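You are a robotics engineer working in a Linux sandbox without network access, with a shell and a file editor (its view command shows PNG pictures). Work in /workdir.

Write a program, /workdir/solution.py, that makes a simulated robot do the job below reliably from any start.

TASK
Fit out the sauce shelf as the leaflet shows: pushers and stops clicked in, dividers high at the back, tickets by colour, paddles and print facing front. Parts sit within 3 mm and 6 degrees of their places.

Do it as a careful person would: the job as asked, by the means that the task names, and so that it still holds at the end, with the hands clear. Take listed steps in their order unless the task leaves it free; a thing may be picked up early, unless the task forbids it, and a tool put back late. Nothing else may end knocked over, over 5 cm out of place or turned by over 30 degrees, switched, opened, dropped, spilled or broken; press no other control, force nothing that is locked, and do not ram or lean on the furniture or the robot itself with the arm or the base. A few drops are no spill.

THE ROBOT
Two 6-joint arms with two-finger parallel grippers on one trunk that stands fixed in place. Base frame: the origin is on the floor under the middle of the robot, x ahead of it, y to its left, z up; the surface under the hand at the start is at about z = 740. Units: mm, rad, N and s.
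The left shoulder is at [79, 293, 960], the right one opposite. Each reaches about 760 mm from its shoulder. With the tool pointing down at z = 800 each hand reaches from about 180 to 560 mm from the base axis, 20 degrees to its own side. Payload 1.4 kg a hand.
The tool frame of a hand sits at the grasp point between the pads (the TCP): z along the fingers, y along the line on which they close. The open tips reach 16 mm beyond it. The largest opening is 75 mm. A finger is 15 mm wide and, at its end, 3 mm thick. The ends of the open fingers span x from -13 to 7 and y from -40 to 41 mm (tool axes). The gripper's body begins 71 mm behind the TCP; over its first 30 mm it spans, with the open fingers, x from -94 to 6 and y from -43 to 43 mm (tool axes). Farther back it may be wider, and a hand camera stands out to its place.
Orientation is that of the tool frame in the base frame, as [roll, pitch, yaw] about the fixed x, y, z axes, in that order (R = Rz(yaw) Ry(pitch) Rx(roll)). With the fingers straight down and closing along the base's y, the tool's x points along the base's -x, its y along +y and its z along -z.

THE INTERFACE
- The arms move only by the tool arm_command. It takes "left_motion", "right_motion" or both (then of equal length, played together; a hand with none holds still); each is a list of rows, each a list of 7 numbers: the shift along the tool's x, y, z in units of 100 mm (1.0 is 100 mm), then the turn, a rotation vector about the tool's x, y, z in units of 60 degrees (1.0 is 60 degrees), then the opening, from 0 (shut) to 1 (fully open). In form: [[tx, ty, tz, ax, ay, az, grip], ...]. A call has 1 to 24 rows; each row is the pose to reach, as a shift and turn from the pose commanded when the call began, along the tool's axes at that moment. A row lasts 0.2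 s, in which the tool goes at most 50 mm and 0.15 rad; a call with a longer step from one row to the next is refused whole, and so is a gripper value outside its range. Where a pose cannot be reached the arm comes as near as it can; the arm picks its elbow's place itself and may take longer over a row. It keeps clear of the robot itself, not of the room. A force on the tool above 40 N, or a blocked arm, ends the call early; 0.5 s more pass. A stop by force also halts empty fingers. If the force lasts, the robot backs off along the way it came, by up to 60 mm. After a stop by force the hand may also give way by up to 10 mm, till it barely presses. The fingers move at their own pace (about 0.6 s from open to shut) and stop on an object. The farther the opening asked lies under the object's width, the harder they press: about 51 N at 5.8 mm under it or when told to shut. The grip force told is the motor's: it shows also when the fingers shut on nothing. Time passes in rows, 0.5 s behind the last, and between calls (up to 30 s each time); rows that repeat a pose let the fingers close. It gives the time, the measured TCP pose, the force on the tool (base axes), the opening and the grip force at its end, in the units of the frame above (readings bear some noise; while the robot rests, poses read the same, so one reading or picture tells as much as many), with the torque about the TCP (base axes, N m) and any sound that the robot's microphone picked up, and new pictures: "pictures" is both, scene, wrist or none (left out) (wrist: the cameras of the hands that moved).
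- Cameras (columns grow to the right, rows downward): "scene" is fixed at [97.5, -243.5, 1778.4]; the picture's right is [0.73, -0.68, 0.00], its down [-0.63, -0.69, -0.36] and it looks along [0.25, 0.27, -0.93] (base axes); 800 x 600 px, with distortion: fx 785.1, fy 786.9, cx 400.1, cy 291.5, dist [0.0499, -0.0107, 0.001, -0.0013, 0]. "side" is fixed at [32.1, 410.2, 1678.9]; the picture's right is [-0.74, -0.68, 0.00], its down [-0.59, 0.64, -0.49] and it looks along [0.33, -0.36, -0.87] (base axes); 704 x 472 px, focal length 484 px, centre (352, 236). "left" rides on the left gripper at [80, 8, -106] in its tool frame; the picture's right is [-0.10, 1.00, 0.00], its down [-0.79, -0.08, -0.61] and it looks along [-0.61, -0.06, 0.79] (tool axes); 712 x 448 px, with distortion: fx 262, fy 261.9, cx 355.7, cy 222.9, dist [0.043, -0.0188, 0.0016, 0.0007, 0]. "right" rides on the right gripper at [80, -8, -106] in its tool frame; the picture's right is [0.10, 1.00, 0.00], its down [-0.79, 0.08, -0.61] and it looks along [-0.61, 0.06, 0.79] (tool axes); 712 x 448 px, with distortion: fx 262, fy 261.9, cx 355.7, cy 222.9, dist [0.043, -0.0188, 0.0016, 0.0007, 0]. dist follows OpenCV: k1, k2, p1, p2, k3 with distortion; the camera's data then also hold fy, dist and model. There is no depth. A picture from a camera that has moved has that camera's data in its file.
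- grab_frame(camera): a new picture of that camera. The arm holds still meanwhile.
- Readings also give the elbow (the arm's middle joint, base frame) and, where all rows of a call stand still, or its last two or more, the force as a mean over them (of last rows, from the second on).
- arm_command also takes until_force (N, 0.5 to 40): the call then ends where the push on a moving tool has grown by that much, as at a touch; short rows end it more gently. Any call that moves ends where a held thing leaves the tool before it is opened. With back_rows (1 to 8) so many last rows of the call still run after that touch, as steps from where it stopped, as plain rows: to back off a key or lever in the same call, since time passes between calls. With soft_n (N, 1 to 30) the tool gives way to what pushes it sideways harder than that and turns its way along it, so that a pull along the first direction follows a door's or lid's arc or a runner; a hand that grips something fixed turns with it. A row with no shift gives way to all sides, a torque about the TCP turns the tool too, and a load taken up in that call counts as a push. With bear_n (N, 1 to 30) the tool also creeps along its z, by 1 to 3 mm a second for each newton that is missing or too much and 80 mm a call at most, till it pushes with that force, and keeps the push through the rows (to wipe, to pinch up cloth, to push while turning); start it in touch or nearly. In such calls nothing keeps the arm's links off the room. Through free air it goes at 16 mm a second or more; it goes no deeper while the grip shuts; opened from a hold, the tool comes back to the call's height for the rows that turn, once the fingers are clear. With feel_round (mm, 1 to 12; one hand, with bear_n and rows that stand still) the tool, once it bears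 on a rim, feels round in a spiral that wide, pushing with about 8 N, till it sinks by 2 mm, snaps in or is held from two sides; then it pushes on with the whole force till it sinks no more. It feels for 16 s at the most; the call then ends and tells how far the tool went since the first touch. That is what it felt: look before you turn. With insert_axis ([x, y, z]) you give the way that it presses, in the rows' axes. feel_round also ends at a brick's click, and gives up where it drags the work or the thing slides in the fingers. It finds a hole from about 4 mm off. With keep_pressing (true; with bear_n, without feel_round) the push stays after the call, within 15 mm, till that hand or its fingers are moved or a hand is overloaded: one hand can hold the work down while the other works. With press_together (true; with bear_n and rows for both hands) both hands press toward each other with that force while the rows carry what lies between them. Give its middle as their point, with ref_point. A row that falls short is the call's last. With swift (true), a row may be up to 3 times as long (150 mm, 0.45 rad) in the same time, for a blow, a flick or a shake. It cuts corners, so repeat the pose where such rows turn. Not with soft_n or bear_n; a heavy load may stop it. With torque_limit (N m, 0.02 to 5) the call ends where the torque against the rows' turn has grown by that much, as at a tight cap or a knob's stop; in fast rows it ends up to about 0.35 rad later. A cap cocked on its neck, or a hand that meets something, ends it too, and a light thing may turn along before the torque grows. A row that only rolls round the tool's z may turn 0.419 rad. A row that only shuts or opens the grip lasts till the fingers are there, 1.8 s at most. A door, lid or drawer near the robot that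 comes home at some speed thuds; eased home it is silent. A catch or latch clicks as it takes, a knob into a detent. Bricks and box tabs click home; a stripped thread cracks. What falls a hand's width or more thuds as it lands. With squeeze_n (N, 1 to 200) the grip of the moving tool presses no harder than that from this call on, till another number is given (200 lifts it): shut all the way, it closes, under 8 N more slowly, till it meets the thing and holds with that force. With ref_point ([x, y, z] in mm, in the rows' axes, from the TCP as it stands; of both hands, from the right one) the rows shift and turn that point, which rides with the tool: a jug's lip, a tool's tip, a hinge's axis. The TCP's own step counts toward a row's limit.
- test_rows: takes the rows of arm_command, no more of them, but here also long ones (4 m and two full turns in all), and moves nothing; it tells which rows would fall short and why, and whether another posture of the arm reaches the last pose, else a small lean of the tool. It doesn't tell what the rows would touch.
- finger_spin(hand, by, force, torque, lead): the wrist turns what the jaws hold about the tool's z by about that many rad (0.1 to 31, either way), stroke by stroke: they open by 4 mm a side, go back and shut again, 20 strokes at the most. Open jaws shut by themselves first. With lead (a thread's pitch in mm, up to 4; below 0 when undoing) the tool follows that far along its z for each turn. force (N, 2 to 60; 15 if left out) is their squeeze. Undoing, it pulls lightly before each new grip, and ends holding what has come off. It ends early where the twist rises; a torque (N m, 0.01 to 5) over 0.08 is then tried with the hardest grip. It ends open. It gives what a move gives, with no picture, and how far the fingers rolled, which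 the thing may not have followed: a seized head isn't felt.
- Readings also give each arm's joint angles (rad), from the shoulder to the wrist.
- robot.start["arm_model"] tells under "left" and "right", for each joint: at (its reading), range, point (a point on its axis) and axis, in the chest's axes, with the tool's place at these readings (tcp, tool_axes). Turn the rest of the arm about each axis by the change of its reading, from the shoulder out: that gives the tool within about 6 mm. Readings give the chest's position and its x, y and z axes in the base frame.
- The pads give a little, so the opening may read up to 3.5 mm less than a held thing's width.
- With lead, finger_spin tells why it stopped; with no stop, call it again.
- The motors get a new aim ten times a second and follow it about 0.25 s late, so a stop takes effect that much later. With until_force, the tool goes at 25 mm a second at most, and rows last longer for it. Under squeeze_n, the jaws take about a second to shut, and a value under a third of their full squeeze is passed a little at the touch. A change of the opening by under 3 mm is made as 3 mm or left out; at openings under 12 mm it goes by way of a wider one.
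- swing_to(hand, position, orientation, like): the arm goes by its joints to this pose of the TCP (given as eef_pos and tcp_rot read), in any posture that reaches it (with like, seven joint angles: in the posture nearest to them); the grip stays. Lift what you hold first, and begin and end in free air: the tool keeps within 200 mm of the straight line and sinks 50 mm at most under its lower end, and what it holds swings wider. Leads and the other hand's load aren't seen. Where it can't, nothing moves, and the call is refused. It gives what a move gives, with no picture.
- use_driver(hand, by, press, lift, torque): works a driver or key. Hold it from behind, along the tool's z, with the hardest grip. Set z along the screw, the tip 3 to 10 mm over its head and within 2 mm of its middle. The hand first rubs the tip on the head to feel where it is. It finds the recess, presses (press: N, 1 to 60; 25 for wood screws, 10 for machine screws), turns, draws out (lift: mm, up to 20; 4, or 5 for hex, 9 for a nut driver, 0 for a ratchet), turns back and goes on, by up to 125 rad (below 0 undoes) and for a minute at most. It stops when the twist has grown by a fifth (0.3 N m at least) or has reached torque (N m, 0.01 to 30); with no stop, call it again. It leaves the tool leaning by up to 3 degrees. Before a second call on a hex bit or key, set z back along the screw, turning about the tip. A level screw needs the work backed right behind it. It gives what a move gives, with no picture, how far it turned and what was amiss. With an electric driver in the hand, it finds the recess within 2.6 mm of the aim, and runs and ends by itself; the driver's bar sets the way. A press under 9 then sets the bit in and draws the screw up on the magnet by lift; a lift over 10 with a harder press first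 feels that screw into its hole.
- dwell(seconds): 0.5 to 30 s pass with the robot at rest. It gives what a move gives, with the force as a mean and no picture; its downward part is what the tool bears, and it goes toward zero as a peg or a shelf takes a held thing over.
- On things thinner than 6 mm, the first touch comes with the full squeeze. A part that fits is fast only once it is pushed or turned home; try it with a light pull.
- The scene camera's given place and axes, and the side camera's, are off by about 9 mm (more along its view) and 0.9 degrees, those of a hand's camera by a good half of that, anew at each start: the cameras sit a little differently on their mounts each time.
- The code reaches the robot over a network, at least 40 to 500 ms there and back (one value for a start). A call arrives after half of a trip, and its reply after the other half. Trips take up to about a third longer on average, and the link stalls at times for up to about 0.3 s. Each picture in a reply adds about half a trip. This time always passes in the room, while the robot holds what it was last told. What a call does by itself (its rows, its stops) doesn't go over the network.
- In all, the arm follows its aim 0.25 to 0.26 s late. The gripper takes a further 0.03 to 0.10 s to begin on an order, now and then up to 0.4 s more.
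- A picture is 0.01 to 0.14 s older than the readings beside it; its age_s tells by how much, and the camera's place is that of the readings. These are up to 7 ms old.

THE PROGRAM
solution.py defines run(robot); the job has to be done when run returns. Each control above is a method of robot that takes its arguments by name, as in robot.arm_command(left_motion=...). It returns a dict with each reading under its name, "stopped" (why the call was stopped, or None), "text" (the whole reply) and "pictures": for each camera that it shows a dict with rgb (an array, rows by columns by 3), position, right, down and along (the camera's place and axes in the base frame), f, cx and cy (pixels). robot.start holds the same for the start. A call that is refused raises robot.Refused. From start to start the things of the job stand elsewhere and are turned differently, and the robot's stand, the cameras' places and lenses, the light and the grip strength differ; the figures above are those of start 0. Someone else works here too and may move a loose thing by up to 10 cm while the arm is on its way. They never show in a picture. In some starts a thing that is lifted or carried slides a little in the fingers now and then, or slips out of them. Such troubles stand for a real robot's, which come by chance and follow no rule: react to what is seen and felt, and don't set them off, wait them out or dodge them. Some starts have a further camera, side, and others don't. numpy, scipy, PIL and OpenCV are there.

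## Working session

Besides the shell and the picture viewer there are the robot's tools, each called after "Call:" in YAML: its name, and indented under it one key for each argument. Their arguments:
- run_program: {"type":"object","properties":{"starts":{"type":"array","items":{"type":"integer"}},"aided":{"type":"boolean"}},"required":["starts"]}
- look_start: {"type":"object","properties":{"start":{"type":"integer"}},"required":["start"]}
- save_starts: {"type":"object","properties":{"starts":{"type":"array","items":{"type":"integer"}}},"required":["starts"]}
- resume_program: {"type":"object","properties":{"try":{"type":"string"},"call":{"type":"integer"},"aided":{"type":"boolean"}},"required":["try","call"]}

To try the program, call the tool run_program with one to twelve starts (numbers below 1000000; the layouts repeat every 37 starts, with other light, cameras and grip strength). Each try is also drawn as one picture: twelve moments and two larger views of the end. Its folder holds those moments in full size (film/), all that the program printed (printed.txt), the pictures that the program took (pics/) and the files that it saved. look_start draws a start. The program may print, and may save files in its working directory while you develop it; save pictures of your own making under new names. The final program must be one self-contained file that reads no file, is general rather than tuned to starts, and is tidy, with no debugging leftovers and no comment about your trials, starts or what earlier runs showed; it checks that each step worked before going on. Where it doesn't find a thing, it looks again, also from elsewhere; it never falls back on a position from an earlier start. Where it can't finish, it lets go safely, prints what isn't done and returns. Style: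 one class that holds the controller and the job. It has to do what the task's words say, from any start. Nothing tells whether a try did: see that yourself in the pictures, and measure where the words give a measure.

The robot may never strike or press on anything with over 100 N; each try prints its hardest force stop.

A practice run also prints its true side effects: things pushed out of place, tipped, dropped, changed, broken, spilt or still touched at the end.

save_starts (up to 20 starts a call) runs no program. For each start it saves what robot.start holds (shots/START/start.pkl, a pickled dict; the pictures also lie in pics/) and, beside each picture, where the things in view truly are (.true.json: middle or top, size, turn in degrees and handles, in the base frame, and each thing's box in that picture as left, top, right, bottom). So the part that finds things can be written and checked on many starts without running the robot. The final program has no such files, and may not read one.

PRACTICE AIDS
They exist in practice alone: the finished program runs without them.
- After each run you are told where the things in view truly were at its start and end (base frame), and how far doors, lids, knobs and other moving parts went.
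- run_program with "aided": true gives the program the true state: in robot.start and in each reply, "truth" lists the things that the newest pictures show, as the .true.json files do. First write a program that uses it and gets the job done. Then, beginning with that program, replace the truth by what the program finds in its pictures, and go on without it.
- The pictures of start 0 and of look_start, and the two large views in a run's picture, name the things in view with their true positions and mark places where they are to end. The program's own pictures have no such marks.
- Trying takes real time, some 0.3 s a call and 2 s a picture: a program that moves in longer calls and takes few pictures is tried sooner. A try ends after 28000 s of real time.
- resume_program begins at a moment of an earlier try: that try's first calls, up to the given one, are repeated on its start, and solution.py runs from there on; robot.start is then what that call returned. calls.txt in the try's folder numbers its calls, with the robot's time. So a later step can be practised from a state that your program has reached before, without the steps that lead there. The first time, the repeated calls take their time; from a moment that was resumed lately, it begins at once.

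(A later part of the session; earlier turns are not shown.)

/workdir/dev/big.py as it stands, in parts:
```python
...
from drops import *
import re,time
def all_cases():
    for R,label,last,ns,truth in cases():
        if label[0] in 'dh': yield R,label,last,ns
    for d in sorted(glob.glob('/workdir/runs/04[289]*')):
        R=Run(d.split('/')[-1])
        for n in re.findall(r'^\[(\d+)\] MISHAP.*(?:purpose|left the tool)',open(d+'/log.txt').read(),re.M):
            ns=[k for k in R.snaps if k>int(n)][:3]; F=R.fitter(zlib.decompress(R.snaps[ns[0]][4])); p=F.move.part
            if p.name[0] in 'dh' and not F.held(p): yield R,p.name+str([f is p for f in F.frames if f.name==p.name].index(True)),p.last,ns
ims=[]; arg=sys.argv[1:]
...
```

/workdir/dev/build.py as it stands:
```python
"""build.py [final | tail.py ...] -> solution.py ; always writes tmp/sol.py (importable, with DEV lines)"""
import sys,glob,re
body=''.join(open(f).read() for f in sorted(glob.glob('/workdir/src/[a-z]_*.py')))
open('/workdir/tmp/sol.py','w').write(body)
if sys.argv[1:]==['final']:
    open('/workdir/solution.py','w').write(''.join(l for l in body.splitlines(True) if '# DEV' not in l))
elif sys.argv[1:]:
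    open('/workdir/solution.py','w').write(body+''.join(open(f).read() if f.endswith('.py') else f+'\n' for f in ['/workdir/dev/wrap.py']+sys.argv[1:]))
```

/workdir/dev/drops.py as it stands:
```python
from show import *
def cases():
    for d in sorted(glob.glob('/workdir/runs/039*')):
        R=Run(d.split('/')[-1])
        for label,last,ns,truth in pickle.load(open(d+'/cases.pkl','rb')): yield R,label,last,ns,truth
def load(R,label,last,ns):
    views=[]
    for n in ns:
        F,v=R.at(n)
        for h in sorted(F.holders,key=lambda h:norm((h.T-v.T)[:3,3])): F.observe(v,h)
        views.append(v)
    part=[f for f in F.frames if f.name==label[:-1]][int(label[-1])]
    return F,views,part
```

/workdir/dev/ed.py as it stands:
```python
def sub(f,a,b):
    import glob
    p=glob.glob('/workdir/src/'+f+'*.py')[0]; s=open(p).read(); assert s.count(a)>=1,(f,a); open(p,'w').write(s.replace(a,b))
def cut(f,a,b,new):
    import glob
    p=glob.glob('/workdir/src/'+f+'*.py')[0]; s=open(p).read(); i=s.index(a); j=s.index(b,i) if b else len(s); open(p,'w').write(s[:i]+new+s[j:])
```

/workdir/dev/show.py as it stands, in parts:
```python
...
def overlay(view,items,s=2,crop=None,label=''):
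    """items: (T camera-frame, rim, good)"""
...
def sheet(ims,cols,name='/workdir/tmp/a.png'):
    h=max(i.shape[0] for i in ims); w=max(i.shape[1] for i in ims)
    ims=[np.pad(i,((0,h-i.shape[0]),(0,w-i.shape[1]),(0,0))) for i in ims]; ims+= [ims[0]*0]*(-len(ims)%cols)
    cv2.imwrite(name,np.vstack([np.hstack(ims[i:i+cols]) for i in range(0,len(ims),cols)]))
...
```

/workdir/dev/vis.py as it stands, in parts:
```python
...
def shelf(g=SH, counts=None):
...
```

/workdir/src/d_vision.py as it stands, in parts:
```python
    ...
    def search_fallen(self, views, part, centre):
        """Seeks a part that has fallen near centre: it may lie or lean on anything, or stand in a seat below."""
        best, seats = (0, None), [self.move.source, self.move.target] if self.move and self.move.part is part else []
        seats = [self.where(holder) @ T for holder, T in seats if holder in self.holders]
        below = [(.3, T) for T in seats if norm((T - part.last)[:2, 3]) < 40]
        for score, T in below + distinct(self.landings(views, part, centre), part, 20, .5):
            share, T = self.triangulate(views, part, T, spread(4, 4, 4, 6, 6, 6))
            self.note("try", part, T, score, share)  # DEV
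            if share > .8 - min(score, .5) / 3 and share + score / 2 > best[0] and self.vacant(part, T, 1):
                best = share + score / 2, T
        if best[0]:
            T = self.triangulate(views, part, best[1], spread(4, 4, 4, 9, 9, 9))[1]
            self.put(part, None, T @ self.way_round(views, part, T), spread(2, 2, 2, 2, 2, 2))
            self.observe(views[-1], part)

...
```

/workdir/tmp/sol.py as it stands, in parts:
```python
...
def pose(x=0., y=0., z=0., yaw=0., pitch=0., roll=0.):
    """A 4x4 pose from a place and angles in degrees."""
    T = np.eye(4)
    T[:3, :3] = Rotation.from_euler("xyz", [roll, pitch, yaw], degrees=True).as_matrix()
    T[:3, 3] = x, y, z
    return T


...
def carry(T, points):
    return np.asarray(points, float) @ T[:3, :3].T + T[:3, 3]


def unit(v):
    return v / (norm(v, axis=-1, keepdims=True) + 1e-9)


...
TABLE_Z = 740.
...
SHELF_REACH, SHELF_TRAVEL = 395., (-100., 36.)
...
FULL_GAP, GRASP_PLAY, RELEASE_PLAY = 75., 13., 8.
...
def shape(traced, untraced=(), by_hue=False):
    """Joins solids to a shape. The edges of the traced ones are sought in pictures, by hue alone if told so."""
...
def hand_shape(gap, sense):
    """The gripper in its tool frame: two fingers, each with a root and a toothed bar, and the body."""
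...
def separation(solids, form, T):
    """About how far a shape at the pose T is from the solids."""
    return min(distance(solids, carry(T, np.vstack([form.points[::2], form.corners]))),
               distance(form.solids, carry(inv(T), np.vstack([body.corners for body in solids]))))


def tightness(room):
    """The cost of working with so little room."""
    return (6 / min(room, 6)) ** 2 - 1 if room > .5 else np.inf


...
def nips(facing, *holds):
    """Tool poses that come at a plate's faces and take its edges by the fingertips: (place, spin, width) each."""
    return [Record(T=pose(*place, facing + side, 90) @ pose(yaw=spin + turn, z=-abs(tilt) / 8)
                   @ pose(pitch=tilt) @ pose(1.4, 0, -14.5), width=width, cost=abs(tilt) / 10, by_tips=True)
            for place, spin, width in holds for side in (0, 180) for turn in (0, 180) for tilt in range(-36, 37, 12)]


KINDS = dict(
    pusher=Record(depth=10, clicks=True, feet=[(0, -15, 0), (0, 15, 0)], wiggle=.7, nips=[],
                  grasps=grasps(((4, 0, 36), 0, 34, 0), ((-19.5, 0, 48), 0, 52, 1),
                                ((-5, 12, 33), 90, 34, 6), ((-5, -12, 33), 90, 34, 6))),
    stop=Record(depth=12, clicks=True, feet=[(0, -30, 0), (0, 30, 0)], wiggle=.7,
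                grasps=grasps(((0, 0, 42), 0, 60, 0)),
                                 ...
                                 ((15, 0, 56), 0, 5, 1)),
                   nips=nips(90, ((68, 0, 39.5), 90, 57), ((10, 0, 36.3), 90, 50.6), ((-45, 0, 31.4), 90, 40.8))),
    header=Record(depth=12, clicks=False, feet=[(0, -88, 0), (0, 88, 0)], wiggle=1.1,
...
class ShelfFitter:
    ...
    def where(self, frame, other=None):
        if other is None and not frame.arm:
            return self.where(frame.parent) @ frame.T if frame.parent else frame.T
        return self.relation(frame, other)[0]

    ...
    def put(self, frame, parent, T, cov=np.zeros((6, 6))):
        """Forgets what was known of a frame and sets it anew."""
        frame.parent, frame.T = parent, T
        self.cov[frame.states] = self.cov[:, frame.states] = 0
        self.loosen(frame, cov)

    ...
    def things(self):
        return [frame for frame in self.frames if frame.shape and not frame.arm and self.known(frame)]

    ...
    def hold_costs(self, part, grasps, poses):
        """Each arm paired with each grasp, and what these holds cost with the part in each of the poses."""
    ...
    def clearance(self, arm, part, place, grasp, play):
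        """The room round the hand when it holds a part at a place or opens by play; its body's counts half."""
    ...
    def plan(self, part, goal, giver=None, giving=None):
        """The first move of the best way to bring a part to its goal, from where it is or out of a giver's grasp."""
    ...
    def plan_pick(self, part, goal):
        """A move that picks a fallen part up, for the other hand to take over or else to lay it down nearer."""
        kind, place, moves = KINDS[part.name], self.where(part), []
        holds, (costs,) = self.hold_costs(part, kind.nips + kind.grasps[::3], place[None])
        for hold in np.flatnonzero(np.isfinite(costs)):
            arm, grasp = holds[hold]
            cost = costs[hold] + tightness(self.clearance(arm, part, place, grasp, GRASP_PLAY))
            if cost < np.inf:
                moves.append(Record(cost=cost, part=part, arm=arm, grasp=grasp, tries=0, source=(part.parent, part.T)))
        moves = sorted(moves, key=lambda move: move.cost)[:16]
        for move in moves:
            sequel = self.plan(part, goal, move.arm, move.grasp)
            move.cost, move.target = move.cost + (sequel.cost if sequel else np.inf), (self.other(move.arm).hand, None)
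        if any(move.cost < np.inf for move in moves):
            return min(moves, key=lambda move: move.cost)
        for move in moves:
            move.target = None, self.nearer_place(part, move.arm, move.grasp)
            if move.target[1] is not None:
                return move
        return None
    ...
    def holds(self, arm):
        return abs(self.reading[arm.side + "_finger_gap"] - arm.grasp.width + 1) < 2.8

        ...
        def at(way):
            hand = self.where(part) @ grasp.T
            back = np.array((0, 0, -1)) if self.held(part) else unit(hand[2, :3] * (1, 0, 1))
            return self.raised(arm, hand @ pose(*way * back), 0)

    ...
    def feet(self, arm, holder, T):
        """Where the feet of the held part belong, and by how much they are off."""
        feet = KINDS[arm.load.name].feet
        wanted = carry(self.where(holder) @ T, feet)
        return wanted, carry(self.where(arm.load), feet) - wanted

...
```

```bash
cd /workdir/dev; export OMP_NUM_THREADS=1; cat > ../tmp/t1.py <<'E'
import sys; sys.path.insert(0,'/workdir/dev')
from drops import *
for R,label,last,ns,truth in cases():
    if label[0]!='d': continue
    F,views,part=load(R,label,last,ns); part.last=last; part.T=None
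    print(R.dir[-12:],label,'last',last[:3,3].round(),last[:3,2].round(2),'truth',str(truth)[:200], 'move',F.move and F.move.part is part, F.move and (F.where(F.move.source[0])@F.move.source[1])[:3,3].round())
E
python ../tmp/t1.py
```

```text
039_start200 divider0 last [454. 107. 822.] [0.02 0.   1.  ] truth [{'name': 'lane divider', 'centre': [454.0, 105.0, 796.0], 'size': [5.0, 208.0, 68.0], 'yaw': -90.0, 'tilt': 0, 'foot_top_z': [762.0, 830.0]}, {'name': 'lane divider', 'centre': [450.0, 223.0, 775.0], move None None
039_start202 divider0 last [446. 138. 760.] [ 0.01 -0.01  1.  ] truth [{'name': 'lane divider', 'centre': [449.0, 131.0, 775.0], 'size': [5.0, 208.0, 68.0], 'yaw': -90.0, 'tilt': 0, 'foot_top_z': [741.0, 809.0]}, {'name': 'lane divider', 'centre': [450.0, 173.0, 775.0], move None None
039_start202 divider1 last [449. 160. 792.] [ 0.01 -0.01  1.  ] truth [{'name': 'lane divider', 'centre': [449.0, 131.0, 775.0], 'size': [5.0, 208.0, 68.0], 'yaw': -90.0, 'tilt': 0, 'foot_top_z': [741.0, 809.0]}, {'name': 'lane divider', 'centre': [452.0, 178.0, 754.0], move None None
039_start203 divider0 last [394. 279. 761.] [ 0.02 -0.    1.  ] truth [{'name': 'lane divider', 'centre': [401.0, 281.0, 775.0], 'size': [5.0, 208.0, 68.0], 'yaw': -90.0, 'tilt': 0, 'foot_top_z': [741.0, 809.0]}, {'name': 'lane divider', 'centre': [400.0, 323.0, 775.0], move None None
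039_start203 divider1 last [387. 294. 791.] [ 0.   -0.22  0.97] truth [{'name': 'lane divider', 'centre': [401.0, 275.0, 775.0], 'size': [5.0, 208.0, 68.0], 'yaw': -90.0, 'tilt': 13, 'foot_top_z': [741.0, 809.0]}, {'name': 'lane divider', 'centre': [386.0, 309.0, 754.0] move None None
039_start204 divider0 last [495. 249. 792.] [ 0.03 -0.    1.  ] truth [{'name': 'lane divider', 'centre': [502.0, 257.0, 774.0], 'size': [5.0, 208.0, 68.0], 'yaw': -90.0, 'tilt': 0, 'foot_top_z': [740.0, 808.0]}, {'name': 'lane divider', 'centre': [500.0, 323.0, 775.0], move None None
039_start204 divider1 last [477. 238. 820.] [ 0.03 -0.    1.  ] truth [{'name': 'lane divider', 'centre': [502.0, 257.0, 774.0], 'size': [5.0, 208.0, 68.0], 'yaw': -90.0, 'tilt': 0, 'foot_top_z': [740.0, 808.0]}, {'name': 'lane divider', 'centre': [486.0, 248.0, 774.0], move None None
039_start205 divider0 last [461. 204. 822.] [ 0.03 -0.01  1.  ] truth [{'name': 'lane divider', 'centre': [456.0, 208.0, 796.0], 'size': [5.0, 208.0, 68.0], 'yaw': -90.0, 'tilt': 0, 'foot_top_z': [762.0, 830.0]}, {'name': 'lane divider', 'centre': [450.0, 323.0, 775.0], move None None
039_start205 divider1 last [464. 185. 824.] [0.03 0.   1.  ] truth [{'name': 'lane divider', 'centre': [455.0, 173.0, 766.0], 'size': [5.0, 208.0, 68.0], 'yaw': -90.0, 'tilt': 88, 'foot_top_z': [762.0, 770.0]}, {'name': 'lane divider', 'centre': [451.0, 236.0, 753.0] move None None
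039_start209 divider0 last [458. 200. 823.] [0.02 0.   1.  ] truth [{'name': 'lane divider', 'centre': [458.0, 237.0, 760.0], 'size': [5.0, 208.0, 68.0], 'yaw': 90.0, 'tilt': 99, 'foot_top_z': [752.0, 768.0]}, {'name': 'lane divider', 'centre': [450.0, 323.0, 775.0], move None None
039_start209 divider1 last [453. 310. 795.] [ 0.01 -0.    1.  ] truth [{'name': 'lane divider', 'centre': [458.0, 237.0, 760.0], 'size': [5.0, 208.0, 68.0], 'yaw': 90.0, 'tilt': 99, 'foot_top_z': [752.0, 768.0]}, {'name': 'lane divider', 'centre': [441.0, 310.0, 786.0], move None None
```

```bash
cd /workdir; export OMP_NUM_THREADS=1; python - <<'E'
import sys; sys.path.insert(0,'dev')
from ed import *
sub('d','''or stand in a seat below."""
        best, seats = (0, None), [self.move.source, self.move.target] if self.move and self.move.part is part else []
        seats = [self.where(holder) @ T for holder, T in seats if holder in self.holders]
        below = [(.3, T) for T in seats if norm((T - part.last)[:2, 3]) < 40]
''','''or have come straight down."""
        best, upright = (0, None), pose(*part.last[:2, 3], TABLE_Z, np.degrees(np.arctan2(*part.last[1::-1, 0])))
        across = np.cross(unit(np.array(KINDS[part.name].feet[1])), (0, 0, 1))
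        below = [(.2, upright @ pose(*side * across[:2], z)) for side in (-7, 0, 7) for z in (0, 11, 22)]
''')
E
python dev/build.py; cd dev; (python big.py a > ../tmp/ba.txt 2>&1 &  python big.py b > ../tmp/bb.txt 2>&1; wait); sort -n ../tmp/ba.txt ../tmp/bb.txt | cut -c1-70;  (python fallen.py a > ../tmp/ba.txt 2>&1 &  python fallen.py b > ../tmp/bb.txt 2>&1; wait); sort -n ../tmp/ba.txt ../tmp/bb.txt | cut -c1-36 | paste - - 
```

```text
0 039_200 d0 0.20 0.89 top 0.20 0.89 [465 108 799] 1 
1 039_200 h0 0.40 0.91 top 0.40 0.91 [439 235 781] 143 
2 039_202 d0 0.20 0.91 top 0.20 0.91 [458 138 779] 2 
3 039_202 h0 0.34 0.74 top 0.34 0.74 [416 367 751] 100 
4 039_202 d1 0.13 0.52 top 0.20 0.24 [459 136 790] 9 MISS
5 039_203 d0 0.21 0.93 top 0.21 0.93 [410 278 780] 1 
6 039_203 h0 0.20 0.29 top 0.20 0.29 [398 366 823] 1 MISS
7 039_203 d1 0.18 0.58 top 0.20 0.40 [411 269 784] 14 MISS
8 039_204 d0 0.20 0.96 top 0.25 0.64 [509 250 779] 1 
9 039_204 h0 0.38 0.91 top 0.38 0.91 [457 416 833] 4 
10 039_204 d1 0.20 0.72 top 0.34 0.33 [492 240 779] 2 MISS
11 039_205 d0 0.20 0.86 top 0.20 0.86 [473 204 800] 2 
12 039_205 h0 0.43 0.94 top 0.43 0.94 [400 423 834] 4 
13 039_205 d1 0.61 0.74 top 0.61 0.74 [467 233 753] 116 
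14 039_209 d0 0.73 0.94 top 0.74 0.46 [466 241 760] 99 
15 039_209 d1 0.59 0.88 top 0.59 0.88 [467 241 762] 99 
16 042_326 d0 0.33 0.95 top 0.34 0.70 [466 290 755] 90 
17 048_300 d0 0.39 0.93 top 0.39 0.93 [502 194 755] 90 
18 048_300 d1 0.25 0.56 top 0.32 0.14 [501 230 759] 83 MISS
19 048_300 d2 0.20 0.44 top 0.29 0.17 [513 266 793] 5 MISS
20 048_300 d3 0.20 0.84 top 0.23 0.18 [514 314 777] 8 
21 048_300 d3 0.60 0.89 top 0.60 0.89 [347  -7 743] 90 
22 048_326 d0 0.72 0.93 top 0.72 0.93 [457 243 749] 107 
23 048_326 d1 0.59 0.89 top 0.62 0.64 [453 284 760] 86 
24 048_326 d2 0.65 0.93 top 0.65 0.93 [450 379 755] 91 
25 048_326 d0 0.72 0.66 top 0.72 0.66 [456 232 752] 98 
26 049_300 d0 0.38 0.94 top 0.38 0.94 [509 195 755] 90 
27 049_313 d0 0.59 0.89 top 0.59 0.89 [459  79 748] 103 
28 049_326 d2 0.20 0.84 top 0.20 0.84 [469 109 790] 1 
29 049_326 d3 0.54 0.94 top 0.55 0.47 [436 430 755] 91 
30 049_339 d2 0.71 0.90 top 0.71 0.90 [399 277 755] 89 
31 049_339 h0 0.41 0.68 top 0.41 0.68 [391 481 748] 98 
0 stop2 0.62 0.95 3/16:16 x[1 0 0] |	1 ticket2 0.70 0.99 4/25:25 x[1 0 0]
2 stop1 0.35 0.98 3/15:15 x[1 0 0] |	3 ticket0 0.21 0.96 3/0:1 x[1 0 0] L
4 divider0 0.20 0.89 3/0:1 x[1 0 0] 	5 header0 0.42 0.92 3/142:143 x[0 1 
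6 stop1 0.51 0.92 11/0:1 x[1 0 0] | 	7 ticket0 0.40 0.97 11/0:1 x[1 0 0] 
8 stop2 0.59 0.95 9/99:100 x[0 0 1] 	9 ticket1 0.45 0.98 14/0:0 x[1 0 0] 
10 divider0 0.20 0.91 7/0:2 x[1 0 0]	11 header0 0.33 0.73 8/100:101 x[ 0 
12 divider1 0.41 0.92 8/90:91 x[1 0 	13 stop1 0.16 0.86 4/180:1 x[1 0 0] 
14 ticket2 0.50 1.00 5/90:89 x[ 0  0	15 stop2 0.68 1.00 6/90:90 x[ 0  0 -
16 ticket1 0.33 0.98 6/14:12 x[1 0 0	17 divider0 0.21 0.93 3/0:1 x[1 0 0]
18 header0 0.20 0.29 	19 divider1 0.28 0.50 
20 stop2 0.37 0.98 6/106:106 x[ 0  0	21 ticket1 0.57 1.00 6/90:91 x[0 0 1
22 stop0 0.20 0.88 7/14:13 x[1 0 0] 	23 ticket0 0.84 0.99 8/90:85 x[0 0 1
24 divider0 0.20 0.96 8/0:1 x[1 0 0]	25 header0 0.39 0.91 8/4:4 x[0 1 0] 
26 divider1 0.20 0.83 10/0:1 x[1 0 0	27 stop1 0.75 1.00 6/87:87 x[0 0 1] 
28 ticket1 0.27 1.00 7/0:1 x[1 0 0] 	29 stop2 0.67 1.00 7/91:90 x[ 0  0 -
30 ticket0 0.33 0.98 7/10:10 x[1 0 0	31 divider0 0.20 0.86 8/0:2 x[1 0 0]
32 header0 0.43 0.94 7/4:4 x[0 1 0] 	33 divider1 0.44 0.70 7/116:116 x[1 
34 stop0 0.36 1.00 2/0:0 x[1 0 0] | 	35 ticket2 0.72 1.00 2/90:87 x[0 0 1
36 stop2 0.55 0.73 5/74:80 x[ 0  0 -	37 ticket1 0.20 0.95 2/8:8 x[1 0 0] 
38 divider0 0.73 0.95 2/99:99 x[1 0 	39 divider1 0.25 0.91 1/0:2 x[1 0 0]
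```

```bash
cd /workdir; export OMP_NUM_THREADS=1; cat dev/noplan.py; cat dev/fallen.py; cat > dev/bigplan.py <<'E'
"""bigplan.py a|b|N.. : plans for found fallen dividers/headers (poses cached in tmp/bp_N.pkl)"""
from drops import *
import re,time
exec(open('big.py').read().split('ims=[]')[0].split('import re,time')[1])
arg=sys.argv[1:]
for k,(R,label,last,ns) in enumerate(all_cases()):
    if not (str(k) in arg or 'ab'[k%2] in arg) or k in (4,6,7,10,18,19,20,15): continue
    F,views,part=load(R,label,last,ns); part.last=last; part.T=None; F.notes.clear(); fn='../tmp/bp_%d.pkl'%k
    if os.path.exists(fn): F.put(part,None,pickle.load(open(fn,'rb')))
    else: F.search_fallen(views,part,carry(last,part.shape.middle)[:2]); pickle.dump(part.T,open(fn,'wb'))
    if part.T is None: continue
    for a in F.arms: a.load=None
    F.shelf.T=pose(np.clip(SHELF_REACH - (F.shelf.T - F.left.base.T)[0, 3],-100,0))@F.shelf.T if part.name=='header' else F.shelf.T
    goal=[s for s in F.steps if part in s.parts and not s.fitted][0].goal; t=time.time()
    m=F.plan(part,goal) or F.plan_pick(part,goal); T=part.T
    print(k,R.dir[-12:].replace('start',''),label[0]+label[-1],carry(T,part.shape.middle).round().astype(int),'%.0f'%np.degrees(np.arccos(T[2,2])),m and (m.arm.side,round(float(m.cost)),'goal' if m.target[1] is goal else 'over' if m.target[1] is None else 'rest'),'%.0fs'%(time.time()-t),flush=True)
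E
cd dev;  (python bigplan.py a > ../tmp/ba.txt 2>&1 &  python bigplan.py b > ../tmp/bb.txt 2>&1; wait); sort -n ../tmp/ba.txt ../tmp/bb.txt | cut -c1-90
```

```text
from drops import *
import time
ORDER=['pusher','stop','divider','ticket','header']; ims=[]
want=[int(a) for a in sys.argv[1:]]
for k,(R,label,last,ns,truth) in enumerate(cases()):
    if k not in want: continue
    T=pickle.load(open('/workdir/tmp/fallen_%d.pkl'%k,'rb'))
    F,v=R.at(ns[1]); part=[f for f in F.frames if f.name==label[:-1]][int(label[-1])]
    for p in F.parts:
        if ORDER.index(p.name)<=ORDER.index(part.name): p.T=None
    F.put(part,None,T); goal=[st.goal for st in F.steps if any(p is part for p in st.parts)][-1]; t=time.time()
    m=F.plan(part,goal) or F.plan_pick(part,goal)
    kind=KINDS[part.name]; holds,(c,)=F.hold_costs(part,kind.nips+kind.grasps[::3],T[None]); ok=np.flatnonzero(np.isfinite(c))
    room=[F.clearance(holds[h][0],part,T,holds[h][1],GRASP_PLAY) for h in ok]
    print(k,label,carry(T,part.shape.middle).round(),'z',T[:3,2].round(1),'x',T[:3,0].round(1),'shelf',F.shelf.T[:2,3].round(),'reach',len(ok),'room %.1f'%max(room,default=-9),'%s %.0f %s'%(m.arm.side,m.cost,m.target[1] is None) if m else 'NO PLAN')
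    ims.append(cv2.resize(overlay(v,[(inv(v.T)@T,Record(points=part.shape.corners),None)],1,label=str(k)),None,fx=.56,fy=.56))
sheet(ims,3)
from drops import *
import time
NAME=dict(stop='front stop',divider='lane divider',header='header sign',ticket0='marinara',ticket1='pesto',ticket2='alfredo')
want=[int(a) for a in sys.argv[2:]]; done={}
for k,(R,label,last,ns,truth) in enumerate(cases()):
    if sys.argv[1]=='a' and k>=20 or sys.argv[1]=='b' and k<20: continue
    f='/workdir/tmp/fallen_%d.pkl'%k
    if want and k not in want:
        if os.path.exists(f): done[R.dir,label]=pickle.load(open(f,'rb'))
        continue
    F,views,part=load(R,label,last,ns); part.last=last
    for (d,l),T in done.items():
        if d==R.dir: F.put([f for f in F.frames if f.name==l[:-1]][int(l[-1])],None,T)
    F.notes.clear(); F.search_fallen(views,part,carry(last,part.shape.middle)[:2]); T=part.T; mid=(part.shape.corners.min(0)+part.shape.corners.max(0))/2
    b=max([x[3:] for x in F.notes if x[0]=='try'],key=lambda x:x[0]/2+x[1]); s='%d %s %.2f %.2f '%(k,label,*b)
    if T is not None:
        c=[(norm(carry(T,mid)-x['centre']),x['tilt'],np.degrees(np.arccos(T[2,2]))) for x in truth if NAME.get(label,NAME.get(label[:-1])) in x['name']]
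        s+='%.0f/%.0f:%.0f '%min(c)+'x%s'%T[:3,0].round(0).astype(int)
        if part.name=='ticket': s+=' L'+','.join('%.1f'%F.lettering(v,part,inv(v.T)@T) for v in views)
        goal=[st.goal for st in F.steps if any(p is part for p in st.parts)][-1]; t=time.time()
        m=F.plan(part,goal) or F.plan_pick(part,goal)
        s+=' | '+('%s %.0f %s'%(m.arm.side,m.cost,'over' if m.target[1] is None else 'goal' if m.target[1] is goal else 'rest') if m else 'NO PLAN')+' %.0fs'%(time.time()-t)
    print(s); done[R.dir,label]=T; pickle.dump(T,open(f,'wb'))
0 039_200 d0 [465 108 799] 1 ('right', 6, 'goal') 0s
1 039_200 h0 [439 235 781] 143 None 0s
2 039_202 d0 [458 138 779] 2 ('right', 7, 'goal') 0s
3 039_202 h0 [416 367 751] 100 ('left', 12, 'over') 29s
5 039_203 d0 [410 278 780] 1 ('left', 5, 'goal') 0s
8 039_204 d0 [509 250 779] 1 ('left', 6, 'goal') 0s
9 039_204 h0 [457 416 833] 4 ('left', 8, 'goal') 0s
11 039_205 d0 [473 204 800] 2 ('left', 6, 'goal') 0s
12 039_205 h0 [400 423 834] 4 ('left', 8, 'goal') 0s
13 039_205 d1 [467 233 753] 116 None 0s
14 039_209 d0 [466 241 760] 99 ('left', 17, 'over') 15s
16 042_326 d0 [466 290 755] 90 None 0s
17 048_300 d0 [502 194 755] 90 None 0s
21 048_300 d3 [347  -7 743] 90 ('left', 10, 'over') 19s
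22 048_326 d0 [457 243 749] 107 None 0s
23 048_326 d1 [453 284 760] 86 ('left', 10, 'over') 15s
24 048_326 d2 [450 379 755] 91 None 0s
25 048_326 d0 [456 232 752] 98 ('left', 18, 'over') 17s
26 049_300 d0 [509 195 755] 90 None 0s
27 049_313 d0 [459  79 748] 103 None 0s
28 049_326 d2 [469 109 790] 1 ('left', 4, 'goal') 0s
29 049_326 d3 [436 430 755] 91 None 0s
30 049_339 d2 [399 277 755] 89 ('left', 10, 'over') 18s
31 049_339 h0 [391 481 748] 98 ('left', 17, 'over') 30s
```

```bash
cd /workdir; export OMP_NUM_THREADS=1; cat > dev/bigwhy.py <<'E'
from drops import *
import re,time
exec(open('big.py').read().split('ims=[]')[0].split('import re,time')[1])
arg=sys.argv[1:]; ims=[]
for k,(R,label,last,ns) in enumerate(all_cases()):
    if not str(k) in arg: continue
    F,v=R.at(ns[1]); part=[f for f in F.frames if f.name==label[:-1]][int(label[-1])]
    T=pickle.load(open('../tmp/bp_%d.pkl'%k,'rb')); F.put(part,None,T)
    for a in F.arms: a.load=None
    kind=KINDS[part.name]; holds,(c,)=F.hold_costs(part,kind.nips,T[None]); ok=np.flatnonzero(np.isfinite(c))
    rows=[]
    for h in ok:
        arm,g=holds[h]; hand=pose(z=4)@T@g.T; o=hand_shape(g.width+GRASP_PLAY,arm.sense); s=hand_shape(g.width,arm.sense)
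        r=min((separation(sol,t.shape,inv(hand)@F.where(t)),t.name,nm) for t in F.things() if t is not part and t is not F.header and norm((F.where(t)-hand)[:2,3])<300 for sol,nm in ((o.traced+s.traced,'finger'),([*o.untraced,*s.untraced,arm.housing],'body')))
        rows.append((round(r[0],1),*r[1:],g.T[:3,3].round().tolist()))
    print(k,len(ok),sorted(rows)[-2:])
    ims.append(cv2.resize(overlay(v,[(inv(v.T)@T,Record(points=part.shape.points[::6]),None)],1,label=str(k)),None,fx=.56,fy=.56))
sheet(ims,3)
E
cd dev; python bigwhy.py 13 16 17 22 24 26 27 29
```

```text
13 15 [(np.float64(-3.5), 'rack', 'finger', [0.0, -15.0, 36.0]), (np.float64(-3.4), 'rack', 'finger', [3.0, -16.0, 36.0])]
16 15 [(np.float64(-3.7), 'divider', 'finger', [-52.0, -16.0, 31.0]), (np.float64(-3.6), 'divider', 'finger', [-55.0, -15.0, 31.0])]
17 12 [(np.float64(-3.0), 'divider', 'finger', [-52.0, -16.0, 31.0]), (np.float64(-2.5), 'divider', 'finger', [-55.0, -15.0, 31.0])]
22 16 [(np.float64(0.2), 'shelf', 'finger', [-43.0, 16.0, 31.0]), (np.float64(0.4), 'shelf', 'finger', [-52.0, 16.0, 31.0])]
24 15 [(np.float64(-3.6), 'divider', 'finger', [-52.0, -16.0, 31.0]), (np.float64(-3.5), 'divider', 'finger', [-55.0, -15.0, 31.0])]
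26 12 [(np.float64(-3.3), 'divider', 'finger', [-52.0, -16.0, 31.0]), (np.float64(-3.2), 'divider', 'finger', [-55.0, -15.0, 31.0])]
27 21 [(np.float64(-3.7), 'shelf', 'finger', [-52.0, 16.0, 31.0]), (np.float64(-3.7), 'shelf', 'finger', [-52.0, 16.0, 31.0])]
29 15 [(np.float64(6.4), 'rack', 'finger', [9.0, -14.0, 36.0]), (np.float64(6.5), 'rack', 'finger', [67.0, -14.0, 40.0])]
```

View /workdir/tmp/a.png

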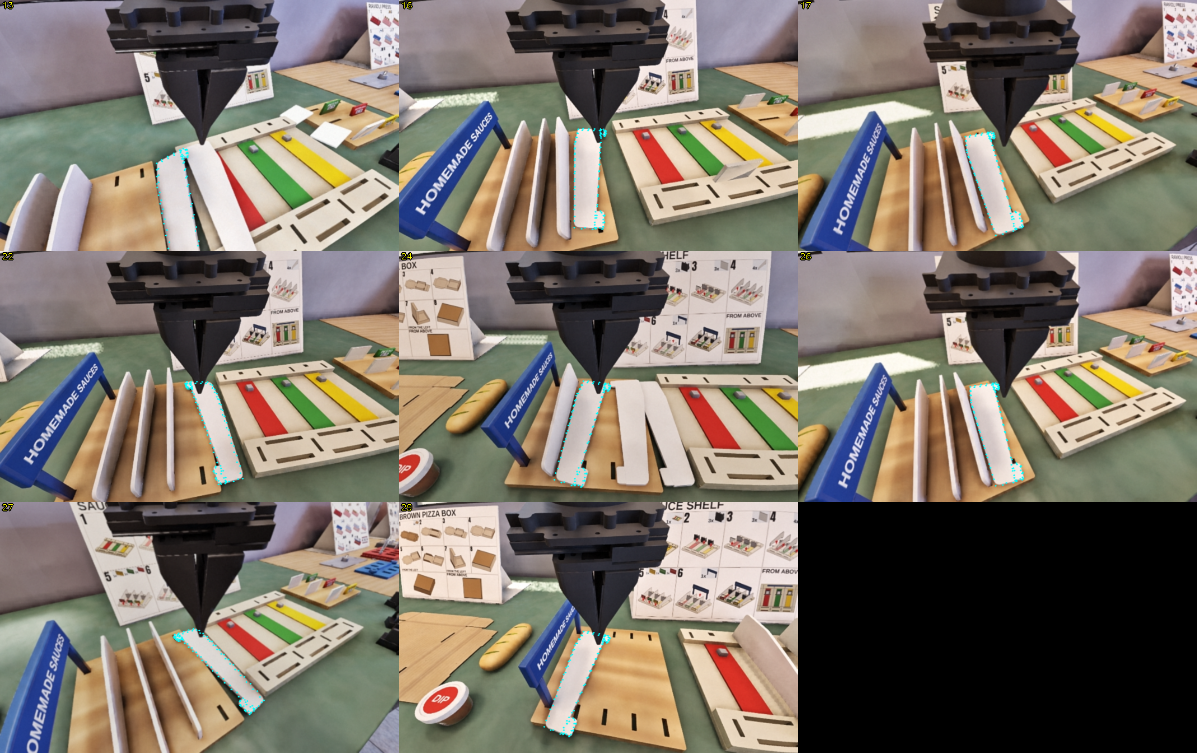

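```bash
cd /workdir; export OMP_NUM_THREADS=1; python - <<'E'
import sys; sys.path.insert(0,'dev')
from ed import *
sub('b','''                   nips=nips(90, ((68, 0, 39.5), 90, 57), ((10, 0, 36.3), 90, 50.6), ((-45, 0, 31.4), 90, 40.8))),''',
'''                   nips=nips(90, *(((x, 0, (low + high) / 2), 90, high - low) for x, low, high in (
                       (-93, 0, 43.2), (-70, 11, 47.3), (-45, 11, 51.8), (10, 11, 61.6), (68, 11, 68))))),''')
E
python dev/build.py; cd dev; python bigwhy.py 13 22 27 29;  python bigplan.py 13 22 27 29
```

```text
13 27 [(np.float64(-3.5), 'rack', 'finger', [0.0, -15.0, 36.0]), (np.float64(-3.4), 'rack', 'finger', [3.0, -16.0, 36.0])]
22 32 [(np.float64(0.2), 'shelf', 'finger', [-43.0, 16.0, 31.0]), (np.float64(0.4), 'shelf', 'finger', [-52.0, 16.0, 31.0])]
27 40 [(np.float64(-3.0), 'shelf', 'finger', [-97.0, 15.0, 22.0]), (np.float64(-3.0), 'shelf', 'finger', [-97.0, 15.0, 22.0])]
29 28 [(np.float64(6.4), 'rack', 'finger', [9.0, -14.0, 36.0]), (np.float64(6.5), 'rack', 'finger', [67.0, -14.0, 40.0])]
13 039_205 d1 [467 233 753] 116 None 0s
22 048_326 d0 [457 243 749] 107 None 0s
27 049_313 d0 [459  79 748] 103 None 0s
29 049_326 d3 [436 430 755] 91 ('left', 110, 'over') 4s
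```

```bash
cd /workdir; export OMP_NUM_THREADS=1; python - <<'E'
import sys; sys.path.insert(0,'dev')
from ed import *
sub('f','''            cost = costs[hold] + tightness(self.clearance(arm, part, place, grasp, GRASP_PLAY))
''','''            wide, narrow = (self.clearance(arm, part, place, grasp, play) for play in (GRASP_PLAY, RELEASE_PLAY))
            cost = costs[hold] + tightness(max(wide, narrow / 3))
''')
E
python dev/build.py; cd dev; (python bigplan.py a > ../tmp/ba.txt 2>&1 &  python bigplan.py b > ../tmp/bb.txt 2>&1; wait); sort -n ../tmp/ba.txt ../tmp/bb.txt | cut -c1-90 | grep -v goal; cd ..; python dev/build.py dev/x4.py 'WHICH="PDH"; MOST_MISHAPS=10'
```

```text
1 039_200 h0 [439 235 781] 143 None 0s
3 039_202 h0 [416 367 751] 100 ('left', 12, 'over') 28s
13 039_205 d1 [467 233 753] 116 None 1s
14 039_209 d0 [466 241 760] 99 ('left', 16, 'over') 18s
16 042_326 d0 [466 290 755] 90 None 0s
17 048_300 d0 [502 194 755] 90 None 0s
21 048_300 d3 [347  -7 743] 90 ('left', 10, 'over') 21s
22 048_326 d0 [457 243 749] 107 ('left', 62, 'over') 4s
23 048_326 d1 [453 284 760] 86 ('left', 10, 'over') 17s
24 048_326 d2 [450 379 755] 91 None 1s
25 048_326 d0 [456 232 752] 98 ('left', 18, 'over') 18s
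26 049_300 d0 [509 195 755] 90 None 0s
27 049_313 d0 [459  79 748] 103 None 1s
29 049_326 d3 [436 430 755] 91 ('left', 110, 'over') 4s
30 049_339 d2 [399 277 755] 89 ('left', 10, 'over') 16s
31 049_339 h0 [391 481 748] 98 ('left', 17, 'over') 33s
```

Call:
run_program:
  starts: [400,402,405,409]

```text
start 400: the program ran to its end; ended at 1005 s after 635 calls; force stops 0; side effects: none; picture: runs/050_start400/film.png
truly, at the start (base frame, mm): lane divider middle [450.0, 281.0, 775.0], turned -90.0 degrees; lane divider middle [450.0, 323.0, 775.0], turned -90.0 degrees; lane divider middle [450.0, 365.0, 775.0], turned -90.0 degrees; lane divider middle [450.0, 407.0, 775.0], turned -90.0 degrees; marinara ticket middle [515.0, -283.0, 758.0], turned -90.0 degrees; pesto ticket middle [575.0, -283.0, 758.0], turned -90.0 degrees; alfredo ticket middle [455.0, -283.0, 758.0], turned -90.0 degrees; header sign middle [450.0, 453.0, 800.0], turned 0.0 degrees; pusher middle [364.0, -152.0, 769.0], turned -98.0 degrees; front stop middle [455.0, -187.0, 766.0], turned -90.0 degrees; pusher middle [298.0, -259.0, 769.0], turned -80.0 degrees; front stop middle [515.0, -187.0, 766.0], turned -90.0 degrees; pusher middle [375.0, -297.0, 759.0], turned -106.0 degrees; front stop middle [575.0, -187.0, 766.0], turned -90.0 degrees; sauce shelf middle [460.0, 60.0, 752.0], turned -90.0 degrees; sauce shelf leaflet middle [739.0, 116.0, 873.0], turned -87.0 degrees
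truly, at the end (base frame, mm): lane divider middle [459.0, 192.0, 785.0], turned -90.0 degrees; lane divider middle [459.0, -72.0, 785.0], turned -90.0 degrees; lane divider middle [459.0, 16.0, 785.0], turned -90.0 degrees; lane divider middle [459.0, 104.0, 785.0], turned -90.0 degrees; marinara ticket middle [515.0, -283.0, 758.0], turned -90.0 degrees; pesto ticket middle [575.0, -283.0, 758.0], turned -90.0 degrees; alfredo ticket middle [455.0, -283.0, 758.0], turned -90.0 degrees; header sign middle [560.0, 60.0, 810.0], turned 90.0 degrees; pusher middle [505.0, 60.0, 783.0], turned -90.0 degrees; front stop middle [455.0, -187.0, 766.0], turned -90.0 degrees; pusher middle [505.0, 148.0, 783.0], turned -90.0 degrees; front stop middle [515.0, -187.0, 766.0], turned -90.0 degrees; pusher middle [505.0, -28.0, 783.0], turned -89.0 degrees; front stop middle [575.0, -187.0, 766.0], turned -90.0 degrees; sealed dip cup middle [335.0, 598.0, 760.0], turned -90.0 degrees; frozen spinach stromboli middle [475.0, 598.0, 756.0], turned -93.0 degrees
Mishap: dropped on purpose
Mishap: dropped on purpose
Mishap: dropped on purpose
calls 635 robot t 1005.1 real 867 in calls 700

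start 402: the program ran to its end; ended at 793 s after 514 calls; force stops 0; side effects: none; picture: runs/050_start402/film.png
truly, at the start (base frame, mm): lane divider middle [500.0, 231.0, 775.0], turned -90.0 degrees; lane divider middle [500.0, 273.0, 775.0], turned -90.0 degrees; lane divider middle [500.0, 315.0, 775.0], turned -90.0 degrees; lane divider middle [500.0, 357.0, 775.0], turned -90.0 degrees; marinara ticket middle [565.0, -333.0, 758.0], turned -90.0 degrees; pesto ticket middle [625.0, -333.0, 758.0], turned -90.0 degrees; alfredo ticket middle [505.0, -333.0, 758.0], turned -90.0 degrees; header sign middle [500.0, 403.0, 800.0], turned 0.0 degrees; pusher middle [394.0, -218.0, 769.0], turned -97.0 degrees; front stop middle [505.0, -237.0, 766.0], turned -90.0 degrees; pusher middle [412.0, -298.0, 769.0], turned -82.0 degrees; front stop middle [565.0, -237.0, 766.0], turned -90.0 degrees; pusher middle [337.0, -325.0, 769.0], turned -96.0 degrees; front stop middle [625.0, -237.0, 766.0], turned -90.0 degrees; sauce shelf middle [510.0, 10.0, 752.0], turned -90.0 degrees; punch carrier middle [545.0, -735.0, 751.0], turned -90.0 degrees
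truly, at the end (base frame, mm): lane divider middle [481.0, 187.0, 749.0], turned 90.0 degrees; lane divider middle [505.0, -122.0, 785.0], turned -90.0 degrees; lane divider middle [504.0, -35.0, 785.0], turned -90.0 degrees; lane divider middle [504.0, 54.0, 785.0], turned -89.0 degrees; marinara ticket middle [565.0, -333.0, 758.0], turned -90.0 degrees; pesto ticket middle [625.0, -333.0, 758.0], turned -90.0 degrees; alfredo ticket middle [505.0, -333.0, 758.0], turned -90.0 degrees; header sign middle [500.0, 403.0, 800.0], turned 0.0 degrees; pusher middle [549.0, 98.0, 783.0], turned -90.0 degrees; front stop middle [505.0, -237.0, 766.0], turned -90.0 degrees; pusher middle [550.0, 10.0, 783.0], turned -90.0 degrees; front stop middle [565.0, -237.0, 766.0], turned -90.0 degrees; pusher middle [551.0, -78.0, 783.0], turned -90.0 degrees; front stop middle [625.0, -237.0, 766.0], turned -90.0 degrees; sealed dip cup middle [385.0, 548.0, 760.0], turned -90.0 degrees; frozen spinach stromboli middle [525.0, 548.0, 756.0], turned -93.0 degrees
truly, parts that move: brown pizza box left front ear turns from 90 (shut) to 0 (open) degrees: 0 at the start, 0 to 0 on the way, 0 at the end
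Mishap: dropped on purpose
Mishap: dropped on purpose
Mishap: there is no divider that a hand can bring to its place
Mishap: there is no divider that a hand can bring to its place
Mishap: there is no divider that a hand can bring to its place
Mishap: there is no divider that a hand can bring to its place
Mishap: there is no divider that a hand can bring to its place
Mishap: there is no divider that a hand can bring to its place
Mishap: there is no divider that a hand can bring to its place
Mishap: there is no divider that a hand can bring to its place
Not fitted: divider, header
Fitted, but not passed by a last inspection: pusher, pusher, pusher, divider, divider, divider
calls 514 robot t 793.1 real 615 in calls 508

start 405: the program ran to its end; ended at 1488 s after 840 calls; force stops 0; side effects: none; picture: runs/050_start405/film.png
truly, at the start (base frame, mm): lane divider middle [500.0, 281.0, 775.0], turned -90.0 degrees; lane divider middle [500.0, 323.0, 775.0], turned -90.0 degrees; lane divider middle [500.0, 365.0, 775.0], turned -90.0 degrees; lane divider middle [500.0, 407.0, 775.0], turned -90.0 degrees; marinara ticket middle [565.0, -283.0, 758.0], turned -90.0 degrees; pesto ticket middle [625.0, -283.0, 758.0], turned -90.0 degrees; alfredo ticket middle [505.0, -283.0, 758.0], turned -90.0 degrees; header sign middle [500.0, 453.0, 800.0], turned 0.0 degrees; pusher middle [361.0, -159.0, 769.0], turned -74.0 degrees; front stop middle [505.0, -187.0, 766.0], turned -90.0 degrees; pusher middle [428.0, -230.0, 769.0], turned -92.0 degrees; front stop middle [565.0, -187.0, 766.0], turned -90.0 degrees; pusher middle [395.0, -314.0, 769.0], turned -60.0 degrees; front stop middle [625.0, -187.0, 766.0], turned -90.0 degrees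; sauce shelf middle [510.0, 60.0, 752.0], turned -90.0 degrees; punch carrier middle [545.0, -685.0, 751.0], turned -90.0 degrees
truly, at the end (base frame, mm): lane divider middle [504.0, -73.0, 785.0], turned -90.0 degrees; lane divider middle [504.0, 15.0, 785.0], turned -90.0 degrees; lane divider middle [504.0, 190.0, 785.0], turned -90.0 degrees; lane divider middle [504.0, 102.0, 785.0], turned -90.0 degrees; marinara ticket middle [565.0, -283.0, 758.0], turned -90.0 degrees; pesto ticket middle [625.0, -283.0, 758.0], turned -90.0 degrees; alfredo ticket middle [505.0, -283.0, 758.0], turned -90.0 degrees; header sign middle [605.0, 58.0, 810.0], turned -90.0 degrees; pusher middle [550.0, 147.0, 783.0], turned -90.0 degrees; front stop middle [505.0, -187.0, 766.0], turned -90.0 degrees; pusher middle [550.0, 59.0, 783.0], turned -90.0 degrees; front stop middle [565.0, -187.0, 766.0], turned -90.0 degrees; pusher middle [550.0, -29.0, 783.0], turned -90.0 degrees; front stop middle [625.0, -187.0, 766.0], turned -90.0 degrees; sealed dip cup middle [385.0, 598.0, 760.0], turned -90.0 degrees; frozen spinach stromboli middle [530.0, 597.0, 756.0], turned -102.0 degrees
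truly, parts that move: brown pizza box left front ear turns from 90 (shut) to 0 (open) degrees: 0 at the start, 0 to 0 on the way, 0 at the end
Mishap: dropped on purpose
Mishap: dropped on purpose
Mishap: dropped on purpose
Mishap: there is no header that a hand can bring to its place
Mishap: a header is nowhere to be seen
Mishap: there is no header that a hand can bring to its place
Mishap: a header is nowhere to be seen
Mishap: there is no header that a hand can bring to its place
calls 840 robot t 1488.3 real 1254 in calls 1010

start 409: the program ran to its end; ended at 1267 s after 657 calls; force stops 0; side effects: none; picture: runs/050_start409/film.png
truly, at the start (base frame, mm): lane divider middle [450.0, 331.0, 775.0], turned -90.0 degrees; lane divider middle [450.0, 373.0, 775.0], turned -90.0 degrees; lane divider middle [450.0, 415.0, 775.0], turned -90.0 degrees; lane divider middle [450.0, 457.0, 775.0], turned -90.0 degrees; marinara ticket middle [515.0, -233.0, 758.0], turned -90.0 degrees; pesto ticket middle [575.0, -233.0, 758.0], turned -90.0 degrees; alfredo ticket middle [455.0, -233.0, 758.0], turned -90.0 degrees; header sign middle [450.0, 503.0, 800.0], turned 0.0 degrees; pusher middle [288.0, -73.0, 769.0], turned -72.0 degrees; front stop middle [455.0, -137.0, 766.0], turned -90.0 degrees; pusher middle [298.0, -174.0, 769.0], turned -70.0 degrees; front stop middle [515.0, -137.0, 766.0], turned -90.0 degrees; pusher middle [379.0, -219.0, 769.0], turned -63.0 degrees; front stop middle [575.0, -137.0, 766.0], turned -90.0 degrees; sauce shelf middle [460.0, 110.0, 752.0], turned -90.0 degrees; punch carrier middle [495.0, -635.0, 751.0], turned -90.0 degrees
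truly, at the end (base frame, mm): lane divider middle [445.0, -22.0, 785.0], turned -90.0 degrees; lane divider middle [445.0, 65.0, 785.0], turned -90.0 degrees; lane divider middle [444.0, 154.0, 785.0], turned -90.0 degrees; lane divider middle [454.0, 467.0, 754.0], turned 178.0 degrees; marinara ticket middle [515.0, -233.0, 758.0], turned -90.0 degrees; pesto ticket middle [575.0, -233.0, 758.0], turned -90.0 degrees; alfredo ticket middle [455.0, -233.0, 758.0], turned -90.0 degrees; header sign middle [450.0, 512.0, 800.0], turned 0.0 degrees; pusher middle [491.0, 22.0, 783.0], turned -90.0 degrees; front stop middle [455.0, -137.0, 766.0], turned -90.0 degrees; pusher middle [490.0, 110.0, 783.0], turned -90.0 degrees; front stop middle [515.0, -137.0, 766.0], turned -90.0 degrees; pusher middle [490.0, 198.0, 783.0], turned -90.0 degrees; front stop middle [575.0, -137.0, 766.0], turned -90.0 degrees; sealed dip cup middle [335.0, 648.0, 760.0], turned -90.0 degrees; frozen spinach stromboli middle [475.0, 648.0, 756.0], turned -93.0 degrees
Mishap: something is in the left hand's way
Mishap: the pusher doesn't go in
Mishap: dropped on purpose
Mishap: dropped on purpose
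Mishap: there is no divider that a hand can bring to its place
Mishap: there is no divider that a hand can bring to its place
Mishap: there is no divider that a hand can bring to its place
Mishap: there is no divider that a hand can bring to its place
Mishap: there is no divider that a hand can bring to its place
Mishap: there is no divider that a hand can bring to its place
Not fitted: divider, header
Fitted, but not passed by a last inspection: pusher, pusher, pusher, divider, divider, divider
calls 657 robot t 1267.1 real 982 in calls 835
```

```bash
cd /workdir; export OMP_NUM_THREADS=1; G='MISHAP|move|SLID|stopped|gauge' W=170 dev/ev 050_start409 | head -40; echo;  G='MISHAP|move' W=170 dev/ev 050_start400 | tail -12; echo; G='MISHAP|move' W=170 dev/ev 050_start405 | tail -14
```

```text
(no output)
```

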